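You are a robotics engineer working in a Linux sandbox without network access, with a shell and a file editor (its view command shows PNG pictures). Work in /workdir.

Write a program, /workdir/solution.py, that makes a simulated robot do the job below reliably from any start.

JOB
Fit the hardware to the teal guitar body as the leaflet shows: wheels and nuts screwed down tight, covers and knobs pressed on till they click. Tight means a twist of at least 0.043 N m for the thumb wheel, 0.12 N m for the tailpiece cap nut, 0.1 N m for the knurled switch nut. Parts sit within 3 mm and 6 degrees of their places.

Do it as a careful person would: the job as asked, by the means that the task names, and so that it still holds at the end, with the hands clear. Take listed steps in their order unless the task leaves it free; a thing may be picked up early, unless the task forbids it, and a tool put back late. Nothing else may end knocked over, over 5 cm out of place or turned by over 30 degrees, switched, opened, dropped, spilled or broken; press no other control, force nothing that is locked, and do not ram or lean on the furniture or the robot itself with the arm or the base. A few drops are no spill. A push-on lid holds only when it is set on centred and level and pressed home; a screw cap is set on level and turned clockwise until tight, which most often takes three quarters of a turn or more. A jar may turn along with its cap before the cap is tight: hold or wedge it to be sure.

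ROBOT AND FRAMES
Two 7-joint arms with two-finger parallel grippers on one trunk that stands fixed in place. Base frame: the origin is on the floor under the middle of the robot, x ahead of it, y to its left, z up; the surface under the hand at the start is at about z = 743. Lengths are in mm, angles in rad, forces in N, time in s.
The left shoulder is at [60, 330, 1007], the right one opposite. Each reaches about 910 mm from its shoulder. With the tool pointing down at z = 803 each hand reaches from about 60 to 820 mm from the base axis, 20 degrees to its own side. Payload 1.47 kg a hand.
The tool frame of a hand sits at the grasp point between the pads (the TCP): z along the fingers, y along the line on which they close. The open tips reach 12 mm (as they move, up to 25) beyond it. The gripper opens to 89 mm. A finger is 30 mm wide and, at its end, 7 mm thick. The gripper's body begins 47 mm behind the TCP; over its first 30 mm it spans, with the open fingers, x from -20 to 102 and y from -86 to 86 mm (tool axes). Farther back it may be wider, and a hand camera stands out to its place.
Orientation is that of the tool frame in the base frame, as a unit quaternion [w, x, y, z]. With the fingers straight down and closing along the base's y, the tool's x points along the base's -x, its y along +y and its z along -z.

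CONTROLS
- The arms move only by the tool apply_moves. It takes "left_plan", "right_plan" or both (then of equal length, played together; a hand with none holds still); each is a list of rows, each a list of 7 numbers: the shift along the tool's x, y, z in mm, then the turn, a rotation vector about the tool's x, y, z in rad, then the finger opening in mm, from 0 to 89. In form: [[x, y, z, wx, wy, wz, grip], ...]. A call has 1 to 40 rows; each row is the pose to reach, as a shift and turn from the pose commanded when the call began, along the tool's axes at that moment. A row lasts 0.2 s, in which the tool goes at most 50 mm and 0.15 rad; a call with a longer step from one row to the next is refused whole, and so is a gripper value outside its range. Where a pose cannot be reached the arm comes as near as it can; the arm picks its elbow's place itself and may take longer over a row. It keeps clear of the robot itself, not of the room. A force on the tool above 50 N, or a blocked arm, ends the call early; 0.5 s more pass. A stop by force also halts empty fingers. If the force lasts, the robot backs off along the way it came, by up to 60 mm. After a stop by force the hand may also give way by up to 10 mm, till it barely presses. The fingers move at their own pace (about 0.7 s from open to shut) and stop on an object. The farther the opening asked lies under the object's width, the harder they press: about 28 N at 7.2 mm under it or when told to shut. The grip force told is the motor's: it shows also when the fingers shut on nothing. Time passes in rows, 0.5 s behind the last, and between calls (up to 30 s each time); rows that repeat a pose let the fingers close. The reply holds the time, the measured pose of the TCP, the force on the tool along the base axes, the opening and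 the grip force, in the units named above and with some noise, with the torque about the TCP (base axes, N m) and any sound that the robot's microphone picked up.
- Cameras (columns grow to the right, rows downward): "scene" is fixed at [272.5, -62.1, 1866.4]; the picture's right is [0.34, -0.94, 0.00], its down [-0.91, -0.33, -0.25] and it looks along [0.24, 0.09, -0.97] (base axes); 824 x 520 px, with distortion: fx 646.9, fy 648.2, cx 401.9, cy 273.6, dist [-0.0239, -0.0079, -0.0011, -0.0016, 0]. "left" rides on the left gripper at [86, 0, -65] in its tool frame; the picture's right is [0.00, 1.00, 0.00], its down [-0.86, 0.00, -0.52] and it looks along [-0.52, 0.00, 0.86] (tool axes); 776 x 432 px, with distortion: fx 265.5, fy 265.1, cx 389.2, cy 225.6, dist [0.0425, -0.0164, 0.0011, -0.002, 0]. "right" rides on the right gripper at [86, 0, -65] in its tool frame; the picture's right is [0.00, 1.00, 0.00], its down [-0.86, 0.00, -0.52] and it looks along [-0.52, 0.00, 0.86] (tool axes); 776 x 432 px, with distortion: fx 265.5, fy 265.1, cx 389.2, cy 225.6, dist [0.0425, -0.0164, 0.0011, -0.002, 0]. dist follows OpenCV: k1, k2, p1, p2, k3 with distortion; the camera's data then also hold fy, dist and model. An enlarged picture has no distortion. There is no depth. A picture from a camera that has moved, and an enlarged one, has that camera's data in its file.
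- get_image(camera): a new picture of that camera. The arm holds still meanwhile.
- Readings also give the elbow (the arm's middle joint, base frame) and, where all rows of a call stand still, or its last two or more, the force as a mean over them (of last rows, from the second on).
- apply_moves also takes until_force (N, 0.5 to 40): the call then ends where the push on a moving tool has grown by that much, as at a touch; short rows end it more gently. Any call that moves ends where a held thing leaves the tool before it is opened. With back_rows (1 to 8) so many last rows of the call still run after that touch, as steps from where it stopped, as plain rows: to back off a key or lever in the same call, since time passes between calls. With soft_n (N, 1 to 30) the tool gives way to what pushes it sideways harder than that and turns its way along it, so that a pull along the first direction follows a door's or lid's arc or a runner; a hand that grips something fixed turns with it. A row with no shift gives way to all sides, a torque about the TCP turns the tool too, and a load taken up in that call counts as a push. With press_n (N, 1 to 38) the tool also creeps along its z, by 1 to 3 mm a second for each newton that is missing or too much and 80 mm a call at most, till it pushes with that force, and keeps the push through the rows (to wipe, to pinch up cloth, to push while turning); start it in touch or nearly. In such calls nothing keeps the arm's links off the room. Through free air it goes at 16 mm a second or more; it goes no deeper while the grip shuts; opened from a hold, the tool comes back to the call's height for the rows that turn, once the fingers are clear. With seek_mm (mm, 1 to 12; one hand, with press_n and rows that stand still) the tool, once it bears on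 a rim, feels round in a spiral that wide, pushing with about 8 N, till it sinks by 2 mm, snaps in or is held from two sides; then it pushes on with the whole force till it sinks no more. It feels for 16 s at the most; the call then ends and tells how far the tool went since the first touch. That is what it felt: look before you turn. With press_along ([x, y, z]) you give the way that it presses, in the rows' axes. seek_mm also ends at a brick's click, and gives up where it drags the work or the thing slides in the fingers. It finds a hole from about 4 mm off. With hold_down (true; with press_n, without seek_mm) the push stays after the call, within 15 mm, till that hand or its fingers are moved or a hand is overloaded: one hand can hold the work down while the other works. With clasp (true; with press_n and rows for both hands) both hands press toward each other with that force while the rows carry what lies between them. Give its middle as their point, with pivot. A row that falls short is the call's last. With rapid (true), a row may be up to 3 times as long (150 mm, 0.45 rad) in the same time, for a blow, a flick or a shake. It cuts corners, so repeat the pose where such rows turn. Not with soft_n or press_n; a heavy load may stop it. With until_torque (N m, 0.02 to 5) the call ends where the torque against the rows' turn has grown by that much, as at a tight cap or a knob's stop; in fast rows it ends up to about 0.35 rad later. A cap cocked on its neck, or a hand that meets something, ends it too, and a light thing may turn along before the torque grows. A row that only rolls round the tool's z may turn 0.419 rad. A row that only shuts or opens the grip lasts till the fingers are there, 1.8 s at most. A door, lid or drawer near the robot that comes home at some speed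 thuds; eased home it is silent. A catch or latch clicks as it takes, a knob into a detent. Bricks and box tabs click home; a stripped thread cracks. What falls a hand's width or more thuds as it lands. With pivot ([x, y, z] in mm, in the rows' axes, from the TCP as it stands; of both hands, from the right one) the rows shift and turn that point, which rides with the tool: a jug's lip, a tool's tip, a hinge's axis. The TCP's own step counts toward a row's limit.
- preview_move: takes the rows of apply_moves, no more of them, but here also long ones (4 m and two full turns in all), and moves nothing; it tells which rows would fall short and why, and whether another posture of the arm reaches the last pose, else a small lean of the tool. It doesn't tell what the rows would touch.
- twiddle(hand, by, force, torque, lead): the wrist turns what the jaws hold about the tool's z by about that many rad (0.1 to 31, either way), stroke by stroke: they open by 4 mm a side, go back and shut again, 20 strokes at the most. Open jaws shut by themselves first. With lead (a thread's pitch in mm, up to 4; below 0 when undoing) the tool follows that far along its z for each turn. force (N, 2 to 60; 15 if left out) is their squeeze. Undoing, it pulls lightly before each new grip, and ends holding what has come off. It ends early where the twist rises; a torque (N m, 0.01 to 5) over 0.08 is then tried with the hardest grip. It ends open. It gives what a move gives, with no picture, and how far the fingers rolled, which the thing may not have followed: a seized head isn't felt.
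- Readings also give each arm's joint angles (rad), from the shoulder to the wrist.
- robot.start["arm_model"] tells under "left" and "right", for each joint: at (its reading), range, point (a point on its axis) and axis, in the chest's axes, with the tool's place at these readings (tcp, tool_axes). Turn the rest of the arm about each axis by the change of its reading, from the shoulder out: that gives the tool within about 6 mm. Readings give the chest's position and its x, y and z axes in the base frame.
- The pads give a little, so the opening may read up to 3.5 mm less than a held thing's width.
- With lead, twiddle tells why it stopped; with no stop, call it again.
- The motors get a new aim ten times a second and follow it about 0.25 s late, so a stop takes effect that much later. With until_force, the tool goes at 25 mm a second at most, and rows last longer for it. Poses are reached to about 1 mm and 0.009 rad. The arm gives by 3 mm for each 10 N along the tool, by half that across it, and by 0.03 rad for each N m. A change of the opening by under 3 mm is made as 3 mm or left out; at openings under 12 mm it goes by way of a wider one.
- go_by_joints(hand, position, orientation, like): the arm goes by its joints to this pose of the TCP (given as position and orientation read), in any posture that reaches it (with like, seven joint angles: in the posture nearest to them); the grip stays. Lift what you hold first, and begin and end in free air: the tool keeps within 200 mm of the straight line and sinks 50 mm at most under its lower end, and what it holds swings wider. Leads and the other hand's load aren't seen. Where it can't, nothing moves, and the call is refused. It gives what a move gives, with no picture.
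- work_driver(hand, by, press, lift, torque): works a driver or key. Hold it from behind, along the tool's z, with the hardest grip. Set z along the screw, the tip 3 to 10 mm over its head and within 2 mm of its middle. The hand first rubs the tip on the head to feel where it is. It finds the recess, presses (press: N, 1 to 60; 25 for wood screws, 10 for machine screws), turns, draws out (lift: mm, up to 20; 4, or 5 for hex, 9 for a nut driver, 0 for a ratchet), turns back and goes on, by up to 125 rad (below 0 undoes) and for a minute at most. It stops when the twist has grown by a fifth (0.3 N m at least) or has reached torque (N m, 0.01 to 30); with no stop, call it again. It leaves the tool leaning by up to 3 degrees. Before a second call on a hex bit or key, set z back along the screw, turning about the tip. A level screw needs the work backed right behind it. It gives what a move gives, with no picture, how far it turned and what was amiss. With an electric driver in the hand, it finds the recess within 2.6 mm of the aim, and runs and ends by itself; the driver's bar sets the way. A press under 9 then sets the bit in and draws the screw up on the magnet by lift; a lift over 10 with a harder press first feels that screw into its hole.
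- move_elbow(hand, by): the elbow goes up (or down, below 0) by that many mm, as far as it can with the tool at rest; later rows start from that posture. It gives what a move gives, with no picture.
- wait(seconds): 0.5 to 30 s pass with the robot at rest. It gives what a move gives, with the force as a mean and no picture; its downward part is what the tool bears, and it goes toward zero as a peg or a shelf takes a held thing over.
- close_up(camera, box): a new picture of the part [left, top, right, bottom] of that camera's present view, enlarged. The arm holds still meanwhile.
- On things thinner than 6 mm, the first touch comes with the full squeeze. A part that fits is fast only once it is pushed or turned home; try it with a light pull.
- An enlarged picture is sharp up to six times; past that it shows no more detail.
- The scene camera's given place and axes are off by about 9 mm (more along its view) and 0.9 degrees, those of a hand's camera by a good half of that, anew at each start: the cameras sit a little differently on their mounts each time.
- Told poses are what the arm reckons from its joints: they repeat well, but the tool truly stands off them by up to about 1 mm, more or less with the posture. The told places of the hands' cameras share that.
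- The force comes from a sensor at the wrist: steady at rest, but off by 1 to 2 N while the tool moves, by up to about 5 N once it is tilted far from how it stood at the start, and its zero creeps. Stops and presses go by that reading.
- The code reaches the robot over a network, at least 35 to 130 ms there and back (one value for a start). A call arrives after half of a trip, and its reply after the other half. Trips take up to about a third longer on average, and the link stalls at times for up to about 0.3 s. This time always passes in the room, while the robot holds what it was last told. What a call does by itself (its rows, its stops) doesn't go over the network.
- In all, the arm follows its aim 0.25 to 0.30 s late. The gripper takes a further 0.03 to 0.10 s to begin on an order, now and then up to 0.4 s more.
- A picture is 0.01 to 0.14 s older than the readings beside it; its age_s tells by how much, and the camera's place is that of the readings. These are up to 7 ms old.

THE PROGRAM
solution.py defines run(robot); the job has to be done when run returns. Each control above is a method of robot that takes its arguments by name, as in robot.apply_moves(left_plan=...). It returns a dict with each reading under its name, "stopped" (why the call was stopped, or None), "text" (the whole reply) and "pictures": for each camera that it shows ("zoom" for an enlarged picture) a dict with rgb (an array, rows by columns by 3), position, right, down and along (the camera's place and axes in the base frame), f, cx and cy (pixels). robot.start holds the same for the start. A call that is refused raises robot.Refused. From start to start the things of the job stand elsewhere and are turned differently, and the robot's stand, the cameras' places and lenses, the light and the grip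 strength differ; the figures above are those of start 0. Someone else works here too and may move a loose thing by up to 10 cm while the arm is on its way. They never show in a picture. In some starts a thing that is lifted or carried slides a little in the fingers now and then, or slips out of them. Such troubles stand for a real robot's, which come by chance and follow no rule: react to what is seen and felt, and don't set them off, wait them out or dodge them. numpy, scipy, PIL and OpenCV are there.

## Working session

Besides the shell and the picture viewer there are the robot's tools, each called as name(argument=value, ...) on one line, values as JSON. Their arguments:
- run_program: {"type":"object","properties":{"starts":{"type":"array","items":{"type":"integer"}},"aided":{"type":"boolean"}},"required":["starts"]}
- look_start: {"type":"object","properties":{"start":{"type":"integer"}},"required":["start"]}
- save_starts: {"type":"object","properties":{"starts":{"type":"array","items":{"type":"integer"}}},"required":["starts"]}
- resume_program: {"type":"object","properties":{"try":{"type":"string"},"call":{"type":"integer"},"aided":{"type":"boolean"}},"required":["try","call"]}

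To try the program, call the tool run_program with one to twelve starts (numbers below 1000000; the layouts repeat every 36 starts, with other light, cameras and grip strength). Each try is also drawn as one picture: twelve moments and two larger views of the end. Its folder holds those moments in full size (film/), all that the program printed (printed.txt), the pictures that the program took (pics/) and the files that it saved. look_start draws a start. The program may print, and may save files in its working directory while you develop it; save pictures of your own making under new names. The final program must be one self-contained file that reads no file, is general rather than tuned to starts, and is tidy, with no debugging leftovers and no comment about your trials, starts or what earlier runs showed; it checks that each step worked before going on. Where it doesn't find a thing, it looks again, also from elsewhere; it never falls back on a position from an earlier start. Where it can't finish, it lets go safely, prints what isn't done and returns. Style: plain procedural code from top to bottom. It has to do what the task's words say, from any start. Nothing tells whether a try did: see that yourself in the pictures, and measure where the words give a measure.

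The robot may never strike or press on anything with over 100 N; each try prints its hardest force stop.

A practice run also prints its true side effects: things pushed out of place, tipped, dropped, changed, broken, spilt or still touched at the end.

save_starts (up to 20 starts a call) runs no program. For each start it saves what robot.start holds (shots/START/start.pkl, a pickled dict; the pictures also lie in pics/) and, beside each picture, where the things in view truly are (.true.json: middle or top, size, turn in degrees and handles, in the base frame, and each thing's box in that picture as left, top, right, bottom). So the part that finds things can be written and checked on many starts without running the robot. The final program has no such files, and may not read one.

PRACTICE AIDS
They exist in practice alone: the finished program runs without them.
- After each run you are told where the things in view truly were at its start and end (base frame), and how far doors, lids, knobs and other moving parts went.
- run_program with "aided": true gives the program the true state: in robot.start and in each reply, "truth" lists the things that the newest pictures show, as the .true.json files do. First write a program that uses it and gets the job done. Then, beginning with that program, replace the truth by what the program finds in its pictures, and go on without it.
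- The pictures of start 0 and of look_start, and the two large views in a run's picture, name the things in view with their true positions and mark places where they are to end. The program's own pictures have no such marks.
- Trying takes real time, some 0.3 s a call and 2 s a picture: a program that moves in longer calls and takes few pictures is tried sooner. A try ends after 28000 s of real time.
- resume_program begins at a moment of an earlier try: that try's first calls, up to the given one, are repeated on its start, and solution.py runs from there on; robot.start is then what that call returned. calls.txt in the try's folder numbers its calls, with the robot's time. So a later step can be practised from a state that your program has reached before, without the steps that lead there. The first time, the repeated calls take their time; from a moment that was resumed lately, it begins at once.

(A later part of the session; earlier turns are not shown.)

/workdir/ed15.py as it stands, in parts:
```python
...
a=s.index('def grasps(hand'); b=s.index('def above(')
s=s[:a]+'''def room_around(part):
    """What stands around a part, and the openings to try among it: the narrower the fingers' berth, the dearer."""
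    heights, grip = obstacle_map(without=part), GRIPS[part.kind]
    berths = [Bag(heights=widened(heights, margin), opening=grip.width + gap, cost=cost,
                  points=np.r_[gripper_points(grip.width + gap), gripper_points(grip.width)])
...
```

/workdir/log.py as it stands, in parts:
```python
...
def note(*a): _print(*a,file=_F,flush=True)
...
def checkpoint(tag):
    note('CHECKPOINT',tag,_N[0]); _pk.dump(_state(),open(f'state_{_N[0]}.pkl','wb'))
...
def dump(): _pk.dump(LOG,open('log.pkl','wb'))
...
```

run_program(starts=[32,33,34,35,309,310,290,295,301,305,314,319])

```text
start 32: the program ran to its end; ended at 1513 s after 673 calls; force stops 0; side effects: none; picture: runs/052_start32/film.png
truly, at the start (base frame, mm): saddle bridge middle [757.0, 235.0, 746.0], turned -7.0 degrees; tailpiece middle [622.0, 219.0, 746.0], turned 4.0 degrees; switch ring middle [511.0, 251.0, 756.0], turned -85.0 degrees; soapbar pickup middle [366.0, -387.0, 751.0], turned -80.0 degrees; soapbar pickup middle [481.0, -389.0, 751.0], turned -6.0 degrees; knurled switch nut middle [516.0, 202.0, 756.0], turned -85.0 degrees; soapbar cover middle [691.0, 225.0, 747.0], turned 177.0 degrees; thumb wheel middle [565.0, 161.0, 743.0], turned 38.0 degrees; tailpiece cap nut middle [443.0, 312.0, 747.0], turned -15.0 degrees; soapbar cover middle [675.0, -376.0, 747.0], turned 70.0 degrees; thumb wheel middle [363.0, 151.0, 743.0], turned -20.0 degrees; tailpiece cap nut middle [618.0, 307.0, 747.0], turned 61.0 degrees; gold knob middle [582.0, 351.0, 747.0], turned 115.0 degrees; black knob middle [461.0, 377.0, 747.0], turned -130.0 degrees; gold knob middle [347.0, 205.0, 747.0], turned 169.0 degrees; black knob middle [342.0, 303.0, 747.0],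 turned 7.0 degrees
truly, at the end (base frame, mm): saddle bridge middle [490.0, -67.0, 799.0], turned -90.0 degrees; tailpiece middle [491.0, -16.0, 794.0], turned -91.0 degrees; switch ring middle [571.0, -214.0, 786.0], turned -86.0 degrees; soapbar pickup middle [490.0, -120.0, 786.0], turned -90.0 degrees; soapbar pickup middle [490.0, -211.0, 786.0], turned 90.0 degrees; knurled switch nut middle [572.0, -214.0, 790.0], turned -125.0 degrees; soapbar cover middle [490.0, -211.0, 793.0], turned 90.0 degrees; thumb wheel middle [453.0, -67.0, 789.0], turned -38.0 degrees; tailpiece cap nut middle [531.0, -15.0, 800.0], turned -60.0 degrees; soapbar cover middle [490.0, -120.0, 793.0], turned 90.0 degrees; thumb wheel middle [527.0, -67.0, 789.0], turned -48.0 degrees; tailpiece cap nut middle [449.0, -15.0, 800.0], turned 20.0 degrees; gold knob middle [383.0, 28.0, 794.0], turned 42.0 degrees; black knob middle [418.0, 66.0, 794.0], turned 174.0 degrees; gold knob middle [385.0, -70.0, 794.0], turned 154.0 degrees; black knob middle [372.0, -21.0, 794.0], turned -12.0 degrees
All the hardware is fitted.

start 33: the program ran to its end; ended at 1640 s after 743 calls; force stops 0; side effects: none; picture: runs/052_start33/film.png
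truly, at the start (base frame, mm): saddle bridge middle [619.0, 257.0, 746.0], turned 4.0 degrees; tailpiece middle [676.0, 263.0, 746.0], turned 0.0 degrees; switch ring middle [566.0, 287.0, 756.0], turned -96.0 degrees; soapbar pickup middle [421.0, -335.0, 751.0], turned -103.0 degrees; soapbar pickup middle [545.0, -326.0, 751.0], turned -84.0 degrees; knurled switch nut middle [561.0, 237.0, 756.0], turned -96.0 degrees; soapbar cover middle [804.0, 198.0, 747.0], turned 147.0 degrees; thumb wheel middle [446.0, 402.0, 743.0], turned 158.0 degrees; tailpiece cap nut middle [367.0, 274.0, 747.0], turned 129.0 degrees; soapbar cover middle [648.0, -335.0, 747.0], turned -91.0 degrees; thumb wheel middle [724.0, 237.0, 743.0], turned -133.0 degrees; tailpiece cap nut middle [372.0, 219.0, 747.0], turned -56.0 degrees; gold knob middle [756.0, 294.0, 747.0], turned 57.0 degrees; black knob middle [427.0, 247.0, 747.0], turned 119.0 degrees; gold knob middle [518.0, 369.0, 747.0], turned -64.0 degrees; black knob middle [458.0, 357.0, 747.0], turned -83.0 degrees
truly, at the end (base frame, mm): saddle bridge middle [540.0, -18.0, 799.0], turned -90.0 degrees; tailpiece middle [541.0, 34.0, 794.0], turned -90.0 degrees; switch ring middle [622.0, -164.0, 786.0], turned -128.0 degrees; soapbar pickup middle [540.0, -161.0, 786.0], turned -90.0 degrees; soapbar pickup middle [540.0, -70.0, 786.0], turned -90.0 degrees; knurled switch nut middle [622.0, -164.0, 790.0], turned -121.0 degrees; soapbar cover middle [540.0, -161.0, 793.0], turned 90.0 degrees; thumb wheel middle [503.0, -17.0, 789.0], turned 69.0 degrees; tailpiece cap nut middle [499.0, 35.0, 800.0], turned 101.0 degrees; soapbar cover middle [540.0, -70.0, 793.0], turned -90.0 degrees; thumb wheel middle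 [577.0, -17.0, 789.0], turned -127.0 degrees; tailpiece cap nut middle [581.0, 35.0, 800.0], turned -101.0 degrees; gold knob middle [435.0, -20.0, 794.0], turned 25.0 degrees; black knob middle [422.0, 29.0, 794.0], turned 105.0 degrees; gold knob middle [433.0, 78.0, 794.0], turned -113.0 degrees; black knob middle [468.0, 116.0, 794.0], turned -114.0 degrees
the thumb wheel is not where it was
All the hardware is fitted.

start 34: the program ran to its end; ended at 142 s after 121 calls; force stops 0; side effects: none; picture: runs/052_start34/film.png
truly, at the start (base frame, mm): saddle bridge middle [689.0, 217.0, 746.0], turned 23.0 degrees; tailpiece middle [469.0, 365.0, 746.0], turned -148.0 degrees; switch ring middle [621.0, 237.0, 756.0], turned -90.0 degrees; soapbar pickup middle [472.0, -391.0, 751.0], turned -142.0 degrees; soapbar pickup middle [612.0, -393.0, 751.0], turned -77.0 degrees; knurled switch nut middle [621.0, 187.0, 756.0], turned -90.0 degrees; soapbar cover middle [710.0, 359.0, 747.0], turned 86.0 degrees; thumb wheel middle [542.0, 308.0, 743.0], turned 174.0 degrees; tailpiece cap nut middle [484.0, 265.0, 747.0], turned 122.0 degrees; soapbar cover middle [750.0, -399.0, 747.0], turned 129.0 degrees; thumb wheel middle [623.0, 149.0, 743.0], turned -139.0 degrees; tailpiece cap nut middle [798.0, 163.0, 747.0], turned -80.0 degrees; gold knob middle [595.0, 311.0, 747.0], turned -81.0 degrees; black knob middle [448.0, 199.0, 747.0], turned 51.0 degrees; gold knob middle [469.0, 148.0, 747.0], turned -132.0 degrees; black knob middle [854.0, 190.0, 747.0], turned 20.0 degrees
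truly, at the end (base frame, mm): saddle bridge middle [689.0, 217.0, 746.0], turned 23.0 degrees; tailpiece middle [469.0, 365.0, 746.0], turned -148.0 degrees; switch ring middle [621.0, 237.0, 756.0], turned -90.0 degrees; soapbar pickup middle [472.0, -391.0, 751.0], turned -142.0 degrees; soapbar pickup middle [612.0, -393.0, 751.0], turned -77.0 degrees; knurled switch nut middle [621.0, 187.0, 756.0], turned -90.0 degrees; soapbar cover middle [710.0, 359.0, 747.0], turned 86.0 degrees; thumb wheel middle [542.0, 308.0, 743.0], turned 174.0 degrees; tailpiece cap nut middle [484.0, 265.0, 747.0], turned 122.0 degrees; soapbar cover middle [750.0, -399.0, 747.0], turned 129.0 degrees; thumb wheel middle [623.0, 149.0, 743.0], turned -139.0 degrees; tailpiece cap nut middle [798.0, 163.0, 747.0], turned -80.0 degrees; gold knob middle [595.0, 311.0, 747.0], turned -81.0 degrees; black knob middle [448.0, 199.0, 747.0], turned 51.0 degrees; gold knob middle [469.0, 148.0, 747.0], turned -132.0 degrees; black knob middle [854.0, 190.0, 747.0], turned 20.0 degrees
the left hand has no free way
the left hand has no free way
the left hand has no free way
Stopped: the left hand cannot get its bearings on the guitar body. Not fitted: thumb wheel, thumb wheel, saddle bridge, tailpiece, cap nut, cap nut, switch ring, switch nut, pickup, pickup, cover, cover, black knob, gold knob, black knob, gold knob.

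start 35: the program ran to its end; ended at 1484 s after 668 calls; force stops 0; side effects: none; picture: runs/052_start35/film.png
truly, at the start (base frame, mm): saddle bridge middle [558.0, 388.0, 746.0], turned 110.0 degrees; tailpiece middle [766.0, 277.0, 746.0], turned -100.0 degrees; switch ring middle [571.0, 287.0, 756.0], turned -90.0 degrees; soapbar pickup middle [433.0, -351.0, 751.0], turned 58.0 degrees; soapbar pickup middle [559.0, -335.0, 751.0], turned 160.0 degrees; knurled switch nut middle [571.0, 237.0, 756.0], turned -90.0 degrees; soapbar cover middle [658.0, 391.0, 747.0], turned 33.0 degrees; thumb wheel middle [379.0, 294.0, 743.0], turned -178.0 degrees; tailpiece cap nut middle [340.0, 135.0, 747.0], turned -164.0 degrees; soapbar cover middle [698.0, -338.0, 747.0], turned 14.0 degrees; thumb wheel middle [516.0, 291.0, 751.0], turned 95.0 degrees; tailpiece cap nut middle [729.0, 78.0, 747.0], turned -17.0 degrees; gold knob middle [647.0, 227.0, 747.0], turned -119.0 degrees; black knob middle [429.0, 234.0, 747.0], turned -104.0 degrees; gold knob middle [424.0, 327.0, 747.0], turned -72.0 degrees; black knob middle [458.0, 417.0, 747.0], turned -67.0 degrees
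truly, at the end (base frame, mm): saddle bridge middle [540.0, -17.0, 799.0], turned 90.0 degrees; tailpiece middle [540.0, 35.0, 794.0], turned -90.0 degrees; switch ring middle [622.0, -164.0, 786.0], turned -123.0 degrees; soapbar pickup middle [540.0, -160.0, 786.0], turned 90.0 degrees; soapbar pickup middle [540.0, -71.0, 786.0], turned 90.0 degrees; knurled switch nut middle [622.0, -165.0, 790.0], turned -105.0 degrees; soapbar cover middle [540.0, -71.0, 793.0], turned 90.0 degrees; thumb wheel middle [503.0, -17.0, 789.0], turned 151.0 degrees; tailpiece cap nut middle [581.0, 34.0, 800.0], turned 155.0 degrees; soapbar cover middle [540.0, -160.0, 793.0], turned 90.0 degrees; thumb wheel middle [577.0, -18.0, 789.0], turned 84.0 degrees; tailpiece cap nut middle [499.0, 35.0, 800.0], turned 105.0 degrees; gold knob middle [435.0, -20.0, 794.0], turned -148.0 degrees; black knob middle [422.0, 29.0, 794.0], turned -119.0 degrees; gold knob middle [433.0, 78.0, 794.0], turned -101.0 degrees; black knob middle [468.0, 116.0, 794.0], turned -102.0 degrees
All the hardware is fitted.

start 309: the program ran to its end; ended at 1612 s after 736 calls; force stops 0; side effects: none; picture: runs/052_start309/film.png
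truly, at the start (base frame, mm): saddle bridge middle [515.0, 389.0, 746.0], turned -24.0 degrees; tailpiece middle [693.0, 263.0, 746.0], turned -1.0 degrees; switch ring middle [571.0, 287.0, 756.0], turned -90.0 degrees; soapbar pickup middle [431.0, -326.0, 751.0], turned -92.0 degrees; soapbar pickup middle [532.0, -346.0, 751.0], turned -157.0 degrees; knurled switch nut middle [571.0, 237.0, 756.0], turned -90.0 degrees; soapbar cover middle [911.0, 222.0, 747.0], turned -103.0 degrees; thumb wheel middle [343.0, 75.0, 743.0], turned 161.0 degrees; tailpiece cap nut middle [447.0, 357.0, 747.0], turned -84.0 degrees; soapbar cover middle [673.0, -344.0, 747.0], turned -138.0 degrees; thumb wheel middle [645.0, 223.0, 743.0], turned -70.0 degrees; tailpiece cap nut middle [797.0, 220.0, 747.0], turned -98.0 degrees; gold knob middle [714.0, 354.0, 747.0], turned -60.0 degrees; black knob middle [652.0, 318.0, 747.0], turned 179.0 degrees; gold knob middle [581.0, 362.0, 747.0], turned -155.0 degrees; black knob middle [400.0, 222.0, 747.0], turned -100.0 degrees
truly, at the end (base frame, mm): saddle bridge middle [540.0, -17.0, 799.0], turned -90.0 degrees; tailpiece middle [541.0, 34.0, 794.0], turned -90.0 degrees; switch ring middle [622.0, -164.0, 786.0], turned -123.0 degrees; soapbar pickup middle [540.0, -70.0, 786.0], turned -90.0 degrees; soapbar pickup middle [540.0, -161.0, 786.0], turned -90.0 degrees; knurled switch nut middle [622.0, -164.0, 790.0], turned -127.0 degrees; soapbar cover middle [540.0, -161.0, 793.0], turned -90.0 degrees; thumb wheel middle [503.0, -17.0, 789.0], turned 179.0 degrees; tailpiece cap nut middle [581.0, 35.0, 800.0], turned -125.0 degrees; soapbar cover middle [540.0, -70.0, 793.0], turned -90.0 degrees; thumb wheel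 middle [577.0, -17.0, 789.0], turned -99.0 degrees; tailpiece cap nut middle [499.0, 35.0, 800.0], turned -138.0 degrees; gold knob middle [433.0, 78.0, 794.0], turned -105.0 degrees; black knob middle [468.0, 116.0, 794.0], turned 163.0 degrees; gold knob middle [435.0, -20.0, 794.0], turned 155.0 degrees; black knob middle [422.0, 29.0, 794.0], turned -115.0 degrees
All the hardware is fitted.

start 310: the program ran to its end; ended at 1157 s after 466 calls; force stops 0; side effects: none; picture: runs/052_start310/film.png
truly, at the start (base frame, mm): saddle bridge middle [457.0, 455.0, 746.0], turned -54.0 degrees; tailpiece middle [872.0, 265.0, 746.0], turned -12.0 degrees; switch ring middle [521.0, 287.0, 756.0], turned -90.0 degrees; soapbar pickup middle [400.0, -338.0, 751.0], turned -70.0 degrees; soapbar pickup middle [531.0, -348.0, 751.0], turned -85.0 degrees; knurled switch nut middle [521.0, 237.0, 756.0], turned -90.0 degrees; soapbar cover middle [623.0, 332.0, 747.0], turned -156.0 degrees; thumb wheel middle [663.0, 259.0, 743.0], turned -176.0 degrees; tailpiece cap nut middle [681.0, 323.0, 747.0], turned -175.0 degrees; soapbar cover middle [786.0, -321.0, 747.0], turned -100.0 degrees; thumb wheel middle [348.0, 250.0, 743.0], turned -128.0 degrees; tailpiece cap nut middle [453.0, 197.0, 747.0], turned -10.0 degrees; gold knob middle [528.0, 385.0, 747.0], turned -135.0 degrees; black knob middle [293.0, 149.0, 747.0], turned 50.0 degrees; gold knob middle [611.0, 240.0, 747.0], turned -30.0 degrees; black knob middle [361.0, 347.0, 747.0], turned -93.0 degrees
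truly, at the end (base frame, mm): saddle bridge middle [393.0, 447.0, 746.0], turned -68.0 degrees; tailpiece middle [872.0, 265.0, 746.0], turned -12.0 degrees; switch ring middle [521.0, 287.0, 756.0], turned -90.0 degrees; soapbar pickup middle [400.0, -338.0, 751.0], turned -70.0 degrees; soapbar pickup middle [531.0, -348.0, 751.0], turned -85.0 degrees; knurled switch nut middle [521.0, 237.0, 756.0], turned -90.0 degrees; soapbar cover middle [623.0, 332.0, 747.0], turned -156.0 degrees; thumb wheel middle [527.0, -17.0, 789.0], turned 153.0 degrees; tailpiece cap nut middle [681.0, 323.0, 747.0], turned -175.0 degrees; soapbar cover middle [786.0, -321.0, 747.0], turned -100.0 degrees; thumb wheel middle [453.0, -17.0, 789.0], turned -144.0 degrees; tailpiece cap nut middle [453.0, 197.0, 747.0], turned -10.0 degrees; gold knob middle [528.0, 385.0, 747.0], turned -135.0 degrees; black knob middle [293.0, 149.0, 747.0], turned 50.0 degrees; gold knob middle [611.0, 240.0, 747.0], turned -30.0 degrees; black knob middle [361.0, 347.0, 747.0], turned -93.0 degrees
no hand can get at the saddle bridge
no hand can get at the saddle bridge
no hand can get at the saddle bridge
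no hand can get at the saddle bridge
no hand can get at the saddle bridge
no hand can get at the saddle bridge
no hand can get at the saddle bridge
no hand can get at the saddle bridge
no hand can get at the saddle bridge
no hand can get at the saddle bridge
no hand can get at the saddle bridge
no hand can get at the saddle bridge
no hand can get at the saddle bridge
no hand can get at the saddle bridge
no hand can get at the saddle bridge
no hand can get at the saddle bridge
Stopped: the saddle bridge could not be fitted. Not fitted: saddle bridge, tailpiece, cap nut, cap nut, switch ring, switch nut, pickup, pickup, cover, cover, black knob, gold knob, black knob, gold knob.

start 290: the program ran to its end; ended at 1597 s after 772 calls; force stops 0; side effects: none; picture: runs/052_start290/film.png
truly, at the start (base frame, mm): saddle bridge middle [544.0, 213.0, 746.0], turned 1.0 degrees; tailpiece middle [671.0, 61.0, 746.0], turned 1.0 degrees; switch ring middle [458.0, 250.0, 756.0], turned -91.0 degrees; soapbar pickup middle [304.0, -396.0, 751.0], turned -82.0 degrees; soapbar pickup middle [425.0, -379.0, 751.0], turned -85.0 degrees; knurled switch nut middle [457.0, 200.0, 756.0], turned -91.0 degrees; soapbar cover middle [737.0, 158.0, 747.0], turned -15.0 degrees; thumb wheel middle [459.0, 150.0, 743.0], turned 143.0 degrees; tailpiece cap nut middle [305.0, 239.0, 747.0], turned -106.0 degrees; soapbar cover middle [610.0, -383.0, 747.0], turned -73.0 degrees; thumb wheel middle [304.0, 320.0, 743.0], turned -26.0 degrees; tailpiece cap nut middle [526.0, 369.0, 747.0], turned 137.0 degrees; gold knob middle [354.0, 309.0, 747.0], turned 84.0 degrees; black knob middle [556.0, 318.0, 747.0], turned -167.0 degrees; gold knob middle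 [265.0, 192.0, 747.0], turned 171.0 degrees; black knob middle [312.0, 199.0, 747.0], turned -9.0 degrees
truly, at the end (base frame, mm): saddle bridge middle [439.0, -68.0, 799.0], turned -90.0 degrees; tailpiece middle [439.0, -16.0, 794.0], turned 90.0 degrees; switch ring middle [521.0, -215.0, 786.0], turned -92.0 degrees; soapbar pickup middle [440.0, -120.0, 786.0], turned -90.0 degrees; soapbar pickup middle [439.0, -211.0, 786.0], turned -90.0 degrees; knurled switch nut middle [521.0, -215.0, 790.0], turned -149.0 degrees; soapbar cover middle [439.0, -211.0, 793.0], turned -90.0 degrees; thumb wheel middle [476.0, -68.0, 789.0], turned 106.0 degrees; tailpiece cap nut middle [398.0, -15.0, 800.0], turned -154.0 degrees; soapbar cover middle [440.0, -120.0, 793.0], turned -90.0 degrees; thumb wheel middle [402.0, -67.0, 789.0], turned -72.0 degrees; tailpiece cap nut middle [480.0, -16.0, 800.0], turned 76.0 degrees; gold knob middle [334.0, -70.0, 794.0], turned 58.0 degrees; black knob middle [368.0, 66.0, 794.0], turned 150.0 degrees; gold knob middle [333.0, 28.0, 794.0], turned -178.0 degrees; black knob middle [321.0, -21.0, 794.0], turned -24.0 degrees
All the hardware is fitted.

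start 295: the program ran to its end; ended at 1488 s after 661 calls; force stops 0; side effects: none; picture: runs/052_start295/film.png
truly, at the start (base frame, mm): saddle bridge middle [591.0, 282.0, 746.0], turned -1.0 degrees; tailpiece middle [608.0, 378.0, 746.0], turned -88.0 degrees; switch ring middle [509.0, 286.0, 756.0], turned -85.0 degrees; soapbar pickup middle [373.0, -347.0, 751.0], turned -73.0 degrees; soapbar pickup middle [480.0, -346.0, 751.0], turned -85.0 degrees; knurled switch nut middle [513.0, 236.0, 756.0], turned -85.0 degrees; soapbar cover middle [758.0, 221.0, 747.0], turned 42.0 degrees; thumb wheel middle [313.0, 358.0, 743.0], turned -98.0 degrees; tailpiece cap nut middle [373.0, 363.0, 747.0], turned -71.0 degrees; soapbar cover middle [623.0, -336.0, 747.0], turned -83.0 degrees; thumb wheel middle [421.0, 292.0, 751.0], turned -51.0 degrees; tailpiece cap nut middle [346.0, 310.0, 747.0], turned 41.0 degrees; gold knob middle [426.0, 378.0, 747.0], turned 21.0 degrees; black knob middle [297.0, 64.0, 747.0], turned -147.0 degrees; gold knob middle [374.0, 223.0, 747.0], turned -74.0 degrees; black knob middle [323.0, 252.0, 747.0], turned 123.0 degrees
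truly, at the end (base frame, mm): saddle bridge middle [490.0, -18.0, 799.0], turned -90.0 degrees; tailpiece middle [490.0, 34.0, 794.0], turned -90.0 degrees; switch ring middle [571.0, -164.0, 786.0], turned -118.0 degrees; soapbar pickup middle [490.0, -161.0, 786.0], turned -90.0 degrees; soapbar pickup middle [490.0, -70.0, 786.0], turned -90.0 degrees; knurled switch nut middle [571.0, -165.0, 790.0], turned -122.0 degrees; soapbar cover middle [490.0, -161.0, 793.0], turned -90.0 degrees; thumb wheel middle [453.0, -17.0, 789.0], turned -143.0 degrees; tailpiece cap nut middle [449.0, 35.0, 800.0], turned -128.0 degrees; soapbar cover middle [490.0, -70.0, 793.0], turned -90.0 degrees; thumb wheel middle [527.0, -17.0, 789.0], turned -20.0 degrees; tailpiece cap nut middle [531.0, 35.0, 800.0], turned 10.0 degrees; gold knob middle [383.0, 78.0, 794.0], turned -29.0 degrees; black knob middle [418.0, 116.0, 794.0], turned -104.0 degrees; gold knob middle [385.0, -20.0, 794.0], turned -89.0 degrees; black knob middle [372.0, 29.0, 794.0], turned 108.0 degrees
All the hardware is fitted.

start 301: the program ran to its end; ended at 1582 s after 689 calls; force stops 0; side effects: none; picture: runs/052_start301/film.png
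truly, at the start (base frame, mm): saddle bridge middle [643.0, 415.0, 746.0], turned 8.0 degrees; tailpiece middle [541.0, 469.0, 746.0], turned -117.0 degrees; switch ring middle [581.0, 339.0, 756.0], turned -89.0 degrees; soapbar pickup middle [410.0, -274.0, 751.0], turned -91.0 degrees; soapbar pickup middle [522.0, -295.0, 751.0], turned 131.0 degrees; knurled switch nut middle [582.0, 289.0, 756.0], turned -89.0 degrees; soapbar cover middle [823.0, 311.0, 747.0], turned -35.0 degrees; thumb wheel middle [366.0, 308.0, 743.0], turned 93.0 degrees; tailpiece cap nut middle [539.0, 243.0, 749.0], turned -91.0 degrees; soapbar cover middle [706.0, -272.0, 747.0], turned 112.0 degrees; thumb wheel middle [643.0, 297.0, 743.0], turned -2.0 degrees; tailpiece cap nut middle [434.0, 395.0, 747.0], turned 46.0 degrees; gold knob middle [348.0, 205.0, 747.0], turned 71.0 degrees; black knob middle [357.0, 388.0, 747.0], turned -30.0 degrees; gold knob middle [801.0, 393.0, 747.0], turned -87.0 degrees; black knob middle [721.0, 329.0, 747.0], turned -136.0 degrees
truly, at the end (base frame, mm): saddle bridge middle [540.0, 33.0, 799.0], turned -90.0 degrees; tailpiece middle [541.0, 84.0, 794.0], turned -90.0 degrees; switch ring middle [622.0, -114.0, 786.0], turned -132.0 degrees; soapbar pickup middle [540.0, -111.0, 786.0], turned -90.0 degrees; soapbar pickup middle [540.0, -20.0, 786.0], turned 90.0 degrees; knurled switch nut middle [622.0, -114.0, 790.0], turned -110.0 degrees; soapbar cover middle [540.0, -111.0, 793.0], turned -90.0 degrees; thumb wheel middle [503.0, 33.0, 789.0], turned 79.0 degrees; tailpiece cap nut middle [499.0, 85.0, 800.0], turned 162.0 degrees; soapbar cover middle [540.0, -20.0, 793.0], turned 90.0 degrees; thumb wheel middle [577.0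, 33.0, 789.0], turned -22.0 degrees; tailpiece cap nut middle [581.0, 85.0, 800.0], turned 7.0 degrees; gold knob middle [435.0, 30.0, 794.0], turned 59.0 degrees; black knob middle [422.0, 79.0, 794.0], turned -76.0 degrees; gold knob middle [433.0, 128.0, 794.0], turned -105.0 degrees; black knob middle [468.0, 166.0, 794.0], turned -165.0 degrees
All the hardware is fitted.

start 305: the program ran to its end; ended at 1524 s after 660 calls; force stops 0; side effects: none; picture: runs/052_start305/film.png
truly, at the start (base frame, mm): saddle bridge middle [403.0, 369.0, 746.0], turned -82.0 degrees; tailpiece middle [629.0, 268.0, 746.0], turned -1.0 degrees; switch ring middle [546.0, 287.0, 756.0], turned -97.0 degrees; soapbar pickup middle [339.0, -342.0, 751.0], turned -128.0 degrees; soapbar pickup middle [491.0, -334.0, 751.0], turned -123.0 degrees; knurled switch nut middle [540.0, 238.0, 756.0], turned -97.0 degrees; soapbar cover middle [678.0, 299.0, 747.0], turned -3.0 degrees; thumb wheel middle [736.0, 228.0, 743.0], turned 101.0 degrees; tailpiece cap nut middle [790.0, 299.0, 747.0], turned -87.0 degrees; soapbar cover middle [650.0, -339.0, 747.0], turned -98.0 degrees; thumb wheel middle [461.0, 421.0, 743.0], turned -103.0 degrees; tailpiece cap nut middle [698.0, -73.0, 747.0], turned 47.0 degrees; gold knob middle [393.0, 222.0, 747.0], turned -10.0 degrees; black knob middle [742.0, 361.0, 747.0], turned -12.0 degrees; gold knob middle [539.0, 358.0, 747.0], turned 89.0 degrees; black knob middle [345.0, 233.0, 747.0], turned -69.0 degrees
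truly, at the end (base frame, mm): saddle bridge middle [490.0, -17.0, 799.0], turned -90.0 degrees; tailpiece middle [490.0, 35.0, 794.0], turned -89.0 degrees; switch ring middle [572.0, -164.0, 786.0], turned -141.0 degrees; soapbar pickup middle [490.0, -161.0, 786.0], turned -90.0 degrees; soapbar pickup middle [490.0, -70.0, 786.0], turned -90.0 degrees; knurled switch nut middle [572.0, -164.0, 790.0], turned -120.0 degrees; soapbar cover middle [490.0, -161.0, 793.0], turned -90.0 degrees; thumb wheel middle [527.0, -17.0, 789.0], turned 71.0 degrees; tailpiece cap nut middle [531.0, 35.0, 800.0], turned -130.0 degrees; soapbar cover middle [490.0, -70.0, 793.0], turned -90.0 degrees; thumb wheel middle [453.0, -17.0, 789.0], turned -147.0 degrees; tailpiece cap nut middle [449.0, 35.0, 800.0], turned 19.0 degrees; gold knob middle [385.0, -20.0, 794.0], turned -26.0 degrees; black knob middle [418.0, 116.0, 794.0], turned -55.0 degrees; gold knob middle [383.0, 78.0, 794.0], turned 46.0 degrees; black knob middle [372.0, 29.0, 794.0], turned -59.0 degrees
All the hardware is fitted.

start 314: the program ran to its end; ended at 1605 s after 765 calls; force stops 0; side effects: none; picture: runs/052_start314/film.png
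truly, at the start (base frame, mm): saddle bridge middle [686.0, 116.0, 746.0], turned 3.0 degrees; tailpiece middle [808.0, 265.0, 746.0], turned -61.0 degrees; switch ring middle [545.0, 234.0, 756.0], turned -91.0 degrees; soapbar pickup middle [330.0, -371.0, 751.0], turned 62.0 degrees; soapbar pickup middle [539.0, -383.0, 751.0], turned 8.0 degrees; knurled switch nut middle [544.0, 184.0, 756.0], turned -91.0 degrees; soapbar cover middle [630.0, 239.0, 747.0], turned -84.0 degrees; thumb wheel middle [317.0, 175.0, 743.0], turned -40.0 degrees; tailpiece cap nut middle [360.0, 194.0, 747.0], turned 62.0 degrees; soapbar cover middle [812.0, -293.0, 747.0], turned 65.0 degrees; thumb wheel middle [439.0, 339.0, 743.0], turned 10.0 degrees; tailpiece cap nut middle [579.0, 325.0, 747.0], turned 39.0 degrees; gold knob middle [341.0, 277.0, 747.0], turned 29.0 degrees; black knob middle [406.0, 249.0, 747.0], turned 91.0 degrees; gold knob middle [688.0, 333.0, 747.0], turned 162.0 degrees; black knob middle [293.0, 38.0, 747.0], turned -50.0 degrees
truly, at the end (base frame, mm): saddle bridge middle [490.0, -67.0, 799.0], turned -90.0 degrees; tailpiece middle [490.0, -15.0, 794.0], turned -90.0 degrees; switch ring middle [572.0, -214.0, 786.0], turned -104.0 degrees; soapbar pickup middle [490.0, -120.0, 786.0], turned 90.0 degrees; soapbar pickup middle [490.0, -211.0, 786.0], turned 90.0 degrees; knurled switch nut middle [572.0, -214.0, 790.0], turned -130.0 degrees; soapbar cover middle [490.0, -211.0, 793.0], turned -90.0 degrees; thumb wheel middle [527.0, -67.0, 789.0], turned -71.0 degrees; tailpiece cap nut middle [531.0, -15.0, 800.0], turned 18.0 degrees; soapbar cover middle [490.0, -120.0, 793.0], turned 90.0 degrees; thumb wheel middle [453.0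, -67.0, 789.0], turned -36.0 degrees; tailpiece cap nut middle [449.0, -15.0, 800.0], turned -4.0 degrees; gold knob middle [383.0, 28.0, 794.0], turned 16.0 degrees; black knob middle [372.0, -21.0, 794.0], turned 74.0 degrees; gold knob middle [385.0, -70.0, 794.0], turned 100.0 degrees; black knob middle [418.0, 66.0, 794.0], turned -31.0 degrees
the right hand does not get where it should
the cover does not go on
All the hardware is fitted.

start 319: the program ran to its end; ended at 687 s after 338 calls; force stops 0; side effects: gb tail is still touched; picture: runs/052_start319/film.png
truly, at the start (base frame, mm): saddle bridge middle [582.0, 314.0, 746.0], turned 3.0 degrees; tailpiece middle [541.0, 470.0, 746.0], turned 176.0 degrees; switch ring middle [517.0, 337.0, 756.0], turned -94.0 degrees; soapbar pickup middle [360.0, -298.0, 751.0], turned -82.0 degrees; soapbar pickup middle [512.0, -271.0, 751.0], turned -93.0 degrees; knurled switch nut middle [514.0, 287.0, 756.0], turned -94.0 degrees; soapbar cover middle [824.0, 310.0, 747.0], turned -167.0 degrees; thumb wheel middle [652.0, 407.0, 743.0], turned -95.0 degrees; tailpiece cap nut middle [624.0, 263.0, 747.0], turned 85.0 degrees; soapbar cover middle [618.0, -282.0, 747.0], turned -153.0 degrees; thumb wheel middle [716.0, 278.0, 743.0], turned -1.0 degrees; tailpiece cap nut middle [378.0, 378.0, 747.0], turned 5.0 degrees; gold knob middle [430.0, 449.0, 747.0], turned 159.0 degrees; black knob middle [493.0, 420.0, 747.0], turned 56.0 degrees; gold knob middle [335.0, 449.0, 747.0], turned -134.0 degrees; black knob middle [631.0, 340.0, 747.0], turned -4.0 degrees
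truly, at the end (base frame, mm): saddle bridge middle [490.0, 33.0, 799.0], turned -90.0 degrees; tailpiece middle [435.0, 332.0, 1248.0], turned -90.0 degrees; switch ring middle [517.0, 337.0, 756.0], turned -94.0 degrees; soapbar pickup middle [360.0, -298.0, 751.0], turned -82.0 degrees; soapbar pickup middle [512.0, -271.0, 751.0], turned -93.0 degrees; knurled switch nut middle [514.0, 287.0, 756.0], turned -94.0 degrees; soapbar cover middle [824.0, 310.0, 747.0], turned -167.0 degrees; thumb wheel middle [453.0, 33.0, 789.0], turned -137.0 degrees; tailpiece cap nut middle [624.0, 263.0, 747.0], turned 85.0 degrees; soapbar cover middle [618.0, -282.0, 747.0], turned -153.0 degrees; thumb wheel middle [527.0, 33.0, 789.0], turned -39.0 degrees; tailpiece cap nut middle [378.0, 378.0, 747.0], turned 5.0 degrees; gold knob middle [430.0, 449.0, 747.0], turned 159.0 degrees; black knob middle [493.0, 420.0, 747.0], turned 56.0 degrees; gold knob middle [335.0, 449.0, 747.0], turned -134.0 degrees; black knob middle [631.0, 340.0, 747.0], turned -4.0 degrees
the tailpiece is not where it was
the left hand has no free way
the left hand has no free way
the left hand has no free way
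the left hand has no free way
the left hand has no free way
the left hand has no free way
the left hand has no free way
the left hand has no free way
the left hand has no free way
the left hand has no free way
the left hand has no free way
the left hand has no free way
the left hand has no free way
the left hand has no free way
the left hand has no free way
Stopped: the tailpiece could not be fitted. Not fitted: tailpiece, cap nut, cap nut, switch ring, switch nut, pickup, pickup, cover, cover, black knob, gold knob, black knob, gold knob.
the left hand has no free way
```

```bash
cd /workdir; cat > e31.py <<'E'


_p2=print; _C=[0]
def print(*a):
    _p2(*a)
    if 'no free way' in str(a[0]) or 'no hand can' in str(a[0]):
        import traceback; note(traceback.format_exc()); checkpoint('fail'); dump(); raise SystemError('enough')
_approach2=approach
def approach(part,step):
    checkpoint('approach '+part.kind); return _approach2(part,step)
E
./mk log.py e31.py
```

```text
(no output)
```

run_program(starts=[34,310,319], aided=true)

```text
start 34: the program ran to its end; ended at 118 s after 118 calls; force stops 0; side effects: none; picture: runs/053_start34/film.png
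truly, at the start (base frame, mm): saddle bridge middle [689.0, 217.0, 746.0], turned 23.0 degrees; tailpiece middle [469.0, 365.0, 746.0], turned -148.0 degrees; switch ring middle [621.0, 237.0, 756.0], turned -90.0 degrees; soapbar pickup middle [472.0, -391.0, 751.0], turned -142.0 degrees; soapbar pickup middle [612.0, -393.0, 751.0], turned -77.0 degrees; knurled switch nut middle [621.0, 187.0, 756.0], turned -90.0 degrees; soapbar cover middle [710.0, 359.0, 747.0], turned 86.0 degrees; thumb wheel middle [542.0, 308.0, 743.0], turned 174.0 degrees; tailpiece cap nut middle [484.0, 265.0, 747.0], turned 122.0 degrees; soapbar cover middle [750.0, -399.0, 747.0], turned 129.0 degrees; thumb wheel middle [623.0, 149.0, 743.0], turned -139.0 degrees; tailpiece cap nut middle [798.0, 163.0, 747.0], turned -80.0 degrees; gold knob middle [595.0, 311.0, 747.0], turned -81.0 degrees; black knob middle [448.0, 199.0, 747.0], turned 51.0 degrees; gold knob middle [469.0, 148.0, 747.0], turned -132.0 degrees; black knob middle [854.0, 190.0, 747.0], turned 20.0 degrees
truly, at the end (base frame, mm): saddle bridge middle [689.0, 217.0, 746.0], turned 23.0 degrees; tailpiece middle [469.0, 365.0, 746.0], turned -148.0 degrees; switch ring middle [621.0, 237.0, 756.0], turned -90.0 degrees; soapbar pickup middle [472.0, -391.0, 751.0], turned -142.0 degrees; soapbar pickup middle [612.0, -393.0, 751.0], turned -77.0 degrees; knurled switch nut middle [621.0, 187.0, 756.0], turned -90.0 degrees; soapbar cover middle [710.0, 359.0, 747.0], turned 86.0 degrees; thumb wheel middle [542.0, 308.0, 743.0], turned 174.0 degrees; tailpiece cap nut middle [484.0, 265.0, 747.0], turned 122.0 degrees; soapbar cover middle [750.0, -399.0, 747.0], turned 129.0 degrees; thumb wheel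 middle [623.0, 149.0, 743.0], turned -139.0 degrees; tailpiece cap nut middle [798.0, 163.0, 747.0], turned -80.0 degrees; gold knob middle [595.0, 311.0, 747.0], turned -81.0 degrees; black knob middle [448.0, 199.0, 747.0], turned 51.0 degrees; gold knob middle [469.0, 148.0, 747.0], turned -132.0 degrees; black knob middle [854.0, 190.0, 747.0], turned 20.0 degrees
118 118 the left hand has no free way
CRASH SystemError('enough') [('run', 2308), ('run', 2230), ('get_bearings', 2141), ('print', 2318)]

start 310: the program ran to its end; ended at 530 s after 246 calls; force stops 0; side effects: none; picture: runs/053_start310/film.png
truly, at the start (base frame, mm): saddle bridge middle [457.0, 455.0, 746.0], turned -54.0 degrees; tailpiece middle [872.0, 265.0, 746.0], turned -12.0 degrees; switch ring middle [521.0, 287.0, 756.0], turned -90.0 degrees; soapbar pickup middle [400.0, -338.0, 751.0], turned -70.0 degrees; soapbar pickup middle [531.0, -348.0, 751.0], turned -85.0 degrees; knurled switch nut middle [521.0, 237.0, 756.0], turned -90.0 degrees; soapbar cover middle [623.0, 332.0, 747.0], turned -156.0 degrees; thumb wheel middle [663.0, 259.0, 743.0], turned -176.0 degrees; tailpiece cap nut middle [681.0, 323.0, 747.0], turned -175.0 degrees; soapbar cover middle [786.0, -321.0, 747.0], turned -100.0 degrees; thumb wheel middle [348.0, 250.0, 743.0], turned -128.0 degrees; tailpiece cap nut middle [453.0, 197.0, 747.0], turned -10.0 degrees; gold knob middle [528.0, 385.0, 747.0], turned -135.0 degrees; black knob middle [293.0, 149.0, 747.0], turned 50.0 degrees; gold knob middle [611.0, 240.0, 747.0], turned -30.0 degrees; black knob middle [361.0, 347.0, 747.0], turned -93.0 degrees
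truly, at the end (base frame, mm): saddle bridge middle [457.0, 455.0, 746.0], turned -54.0 degrees; tailpiece middle [872.0, 265.0, 746.0], turned -12.0 degrees; switch ring middle [521.0, 287.0, 756.0], turned -90.0 degrees; soapbar pickup middle [400.0, -338.0, 751.0], turned -70.0 degrees; soapbar pickup middle [531.0, -348.0, 751.0], turned -85.0 degrees; knurled switch nut middle [521.0, 237.0, 756.0], turned -90.0 degrees; soapbar cover middle [623.0, 332.0, 747.0], turned -156.0 degrees; thumb wheel middle [527.0, -17.0, 789.0], turned 141.0 degrees; soapbar cover middle [786.0, -321.0, 747.0], turned -100.0 degrees; thumb wheel middle [453.0, -17.0, 789.0], turned -144.0 degrees; tailpiece cap nut middle [453.0, 197.0, 747.0], turned -10.0 degrees; gold knob middle [528.0, 385.0, 747.0], turned -135.0 degrees; black knob middle [293.0, 149.0, 747.0], turned 50.0 degrees; gold knob middle [611.0, 240.0, 747.0], turned -30.0 degrees; black knob middle [361.0, 347.0, 747.0], turned -93.0 degrees; hardware board middle [483.0, 263.0, 750.0], turned -90.0 degrees
530 246 no hand can get at the saddle bridge
CRASH SystemError('enough') [('run', 2232), ('fit_part', 2300), ('fit_part', 2213), ('print', 2318)]

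start 319: the program ran to its end; ended at 1546 s after 711 calls; force stops 0; side effects: none; picture: runs/053_start319/film.png
truly, at the start (base frame, mm): saddle bridge middle [582.0, 314.0, 746.0], turned 3.0 degrees; tailpiece middle [541.0, 470.0, 746.0], turned 176.0 degrees; switch ring middle [517.0, 337.0, 756.0], turned -94.0 degrees; soapbar pickup middle [360.0, -298.0, 751.0], turned -82.0 degrees; soapbar pickup middle [512.0, -271.0, 751.0], turned -93.0 degrees; knurled switch nut middle [514.0, 287.0, 756.0], turned -94.0 degrees; soapbar cover middle [824.0, 310.0, 747.0], turned -167.0 degrees; thumb wheel middle [652.0, 407.0, 743.0], turned -95.0 degrees; tailpiece cap nut middle [624.0, 263.0, 747.0], turned 85.0 degrees; soapbar cover middle [618.0, -282.0, 747.0], turned -153.0 degrees; thumb wheel middle [716.0, 278.0, 743.0], turned -1.0 degrees; tailpiece cap nut middle [378.0, 378.0, 747.0], turned 5.0 degrees; gold knob middle [430.0, 449.0, 747.0], turned 159.0 degrees; black knob middle [493.0, 420.0, 747.0], turned 56.0 degrees; gold knob middle [335.0, 449.0, 747.0], turned -134.0 degrees; black knob middle [631.0, 340.0, 747.0], turned -4.0 degrees
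truly, at the end (base frame, mm): saddle bridge middle [490.0, 33.0, 799.0], turned -90.0 degrees; tailpiece middle [491.0, 85.0, 794.0], turned -90.0 degrees; switch ring middle [572.0, -115.0, 786.0], turned -110.0 degrees; soapbar pickup middle [490.0, -20.0, 786.0], turned -90.0 degrees; soapbar pickup middle [490.0, -110.0, 786.0], turned -90.0 degrees; knurled switch nut middle [572.0, -114.0, 790.0], turned -132.0 degrees; soapbar cover middle [490.0, -20.0, 793.0], turned 90.0 degrees; thumb wheel middle [453.0, 33.0, 789.0], turned -140.0 degrees; tailpiece cap nut middle [531.0, 85.0, 800.0], turned 56.0 degrees; soapbar cover middle [490.0, -110.0, 793.0], turned -90.0 degrees; thumb wheel middle [527.0, 33.0, 789.0], turned -37.0 degrees; tailpiece cap nut middle [449.0, 85.0, 800.0], turned -52.0 degrees; gold knob middle [383.0, 128.0, 794.0], turned 99.0 degrees; black knob middle [372.0, 79.0, 794.0], turned 11.0 degrees; gold knob middle [385.0, 30.0, 794.0], turned 165.0 degrees; black knob middle [418.0, 166.0, 794.0], turned -31.0 degrees
1196 459 the pickup is not where it was
1541 710 All the hardware is fitted.
```

View /workdir/runs/052_start319/film.png

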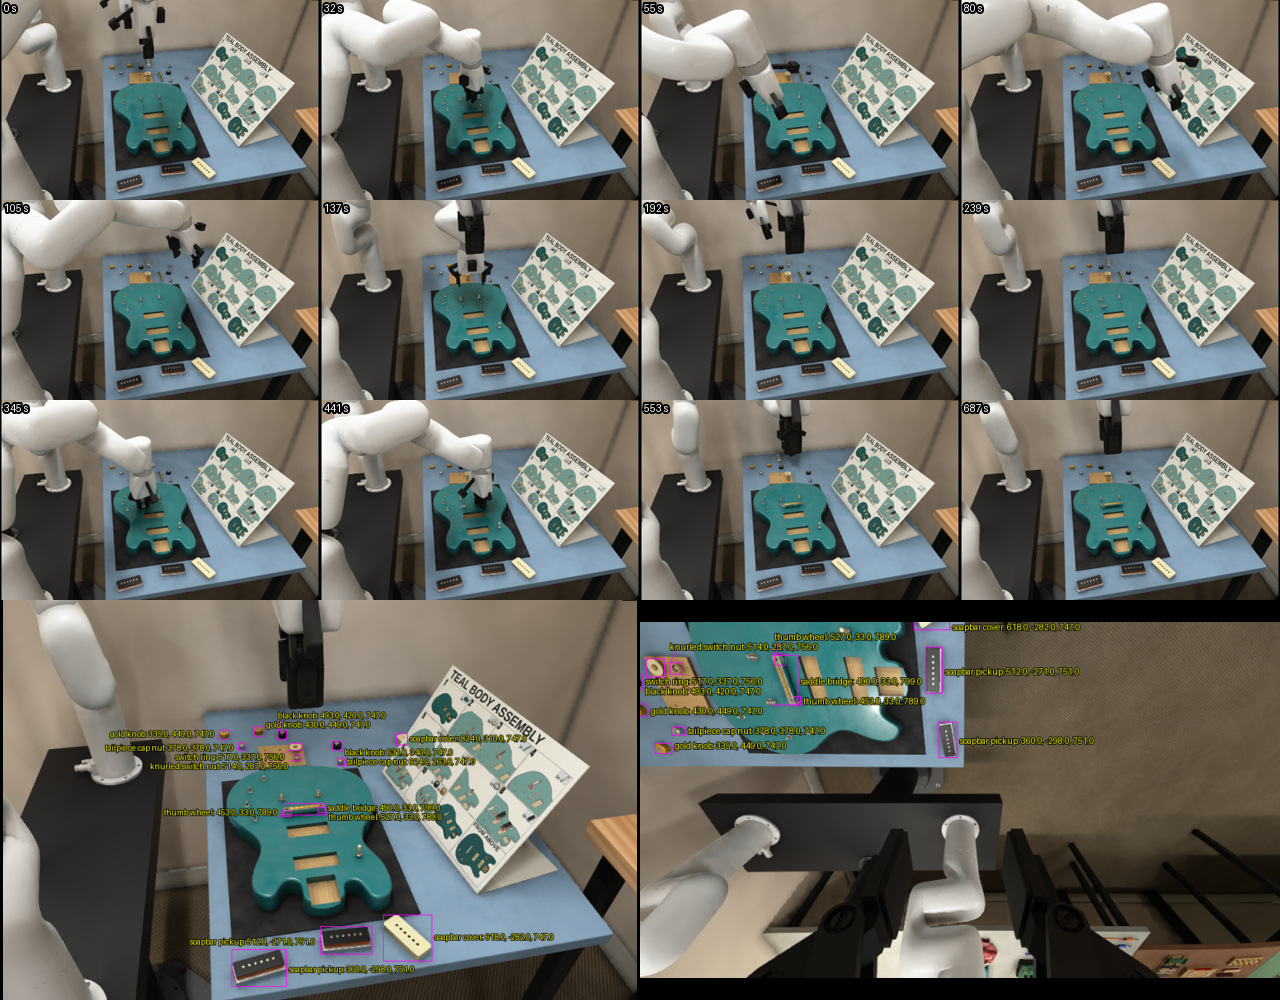

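```bash
cd /workdir; uptime; ls runs/053_start34 runs/053_start310 | tr '\n' ' '; echo; grep -v "close_up\|get_image" runs/053_start34/trace.txt | tail -32 | cut -c1-200; echo; grep -v "close_up\|get_image" runs/053_start310/trace.txt | tail -50 | grep -v "^  " | cut -c1-200 | tail -24; tail -45 runs/052_start319/calls.txt | tr '\n' ';'; ls runs/052_start319/pics | tail -8
```

```text
 00:44:07 up 21:13,  0 users,  load average: 0.00, 0.02, 0.00
runs/053_start310: calls.txt film film.png log.pkl pics printed.txt solution.py state_161.pkl state_199.pkl state_239.pkl state_246.pkl trace.txt  runs/053_start34: calls.txt film film.png log.pkl pics printed.txt solution.py state_118.pkl trace.txt 
    raise NoWay(f"the {hand} hand has no free way")
<run_path>.NoWay: the left hand has no free way

CHECKPOINT fail 118
Traceback (most recent call last):
  File "solution.py", line 2134, in get_bearings
    calibrate(hand)
    ~~~~~~~~~^^^^^^
  File "solution.py", line 1084, in calibrate
    travel(hand, [pointing_down(place, ahead + turn * share) for share in (1, 0.8, 0.6)], opening=89)
    ~~~~~~^^^^^^^^^^^^^^^^^^^^^^^^^^^^^^^^^^^^^^^^^^^^^^^^^^^^^^^^^^^^^^^^^^^^^^^^^^^^^^^^^^^^^^^^^^^
  File "solution.py", line 977, in travel
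    raise NoWay(f"the {hand} hand has no free way")
<run_path>.NoWay: the left hand has no free way

During handling of the above exception, another exception occurred:

Traceback (most recent call last):
  File "solution.py", line 2308, in run
    try: (go if 'go' in globals() else _run)(robot)
         ~~~~~~~~~~~~~~~~~~~~~~~~~~~~~~~~~~~^^^^^^^
  File "solution.py", line 2230, in run
    get_bearings()
    ~~~~~~~~~~~~^^
  File "solution.py", line 2141, in get_bearings
    print(why)
    ~~~~~^^^^^
  File "solution.py", line 2318, in print
    import traceback; note(traceback.format_exc()); checkpoint('fail'); dump(); raise SystemError('enough')
                                                                                ^^^^^^^^^^^^^^^^^^^^^^^^^^^
SystemError: enough


<run_path>.Setback: no hand can get at the saddle bridge

CHECKPOINT fail 246
Traceback (most recent call last):
<run_path>.Setback: no hand can get at the saddle bridge

During handling of the above exception, another exception occurred:

Traceback (most recent call last):
SystemError: enough

294 557.0 s apply_moves;295 557.1 s close_up;296 562.6 s apply_moves;297 562.6 s get_image;298 565.6 s close_up;299 565.9 s close_up;300 566.4 s close_up;301 567.0 s close_up;302 572.5 s apply_moves;303 572.5 s close_up;304 576.4 s apply_moves;305 576.4 s close_up;306 584.2 s apply_moves;307 584.2 s close_up;308 588.7 s apply_moves;309 588.8 s close_up;310 590.5 s apply_moves;311 590.5 s close_up;312 591.6 s apply_moves;313 593.6 s apply_moves;314 594.8 s apply_moves;315 595.8 s apply_moves;316 597.2 s apply_moves;317 598.6 s apply_moves;318 601.2 s apply_moves;319 602.6 s apply_moves;320 605.2 s apply_moves;321 610.8 s apply_moves;322 613.4 s apply_moves;323 618.7 s apply_moves;324 621.3 s apply_moves;325 626.6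 s apply_moves;326 629.2 s apply_moves;327 634.4 s apply_moves;328 637.0 s apply_moves;329 641.3 s apply_moves;330 644.0 s apply_moves;331 648.0 s apply_moves;332 650.6 s apply_moves;333 654.4 s apply_moves;334 657.0 s apply_moves;335 660.5 s apply_moves;336 663.1 s apply_moves;337 680.6 s go_by_joints;338 687.1 s apply_moves;346_zoom.json
346_zoom.png
349_zoom.json
349_zoom.png
351_zoom.json
351_zoom.png
353_zoom.json
353_zoom.png
```

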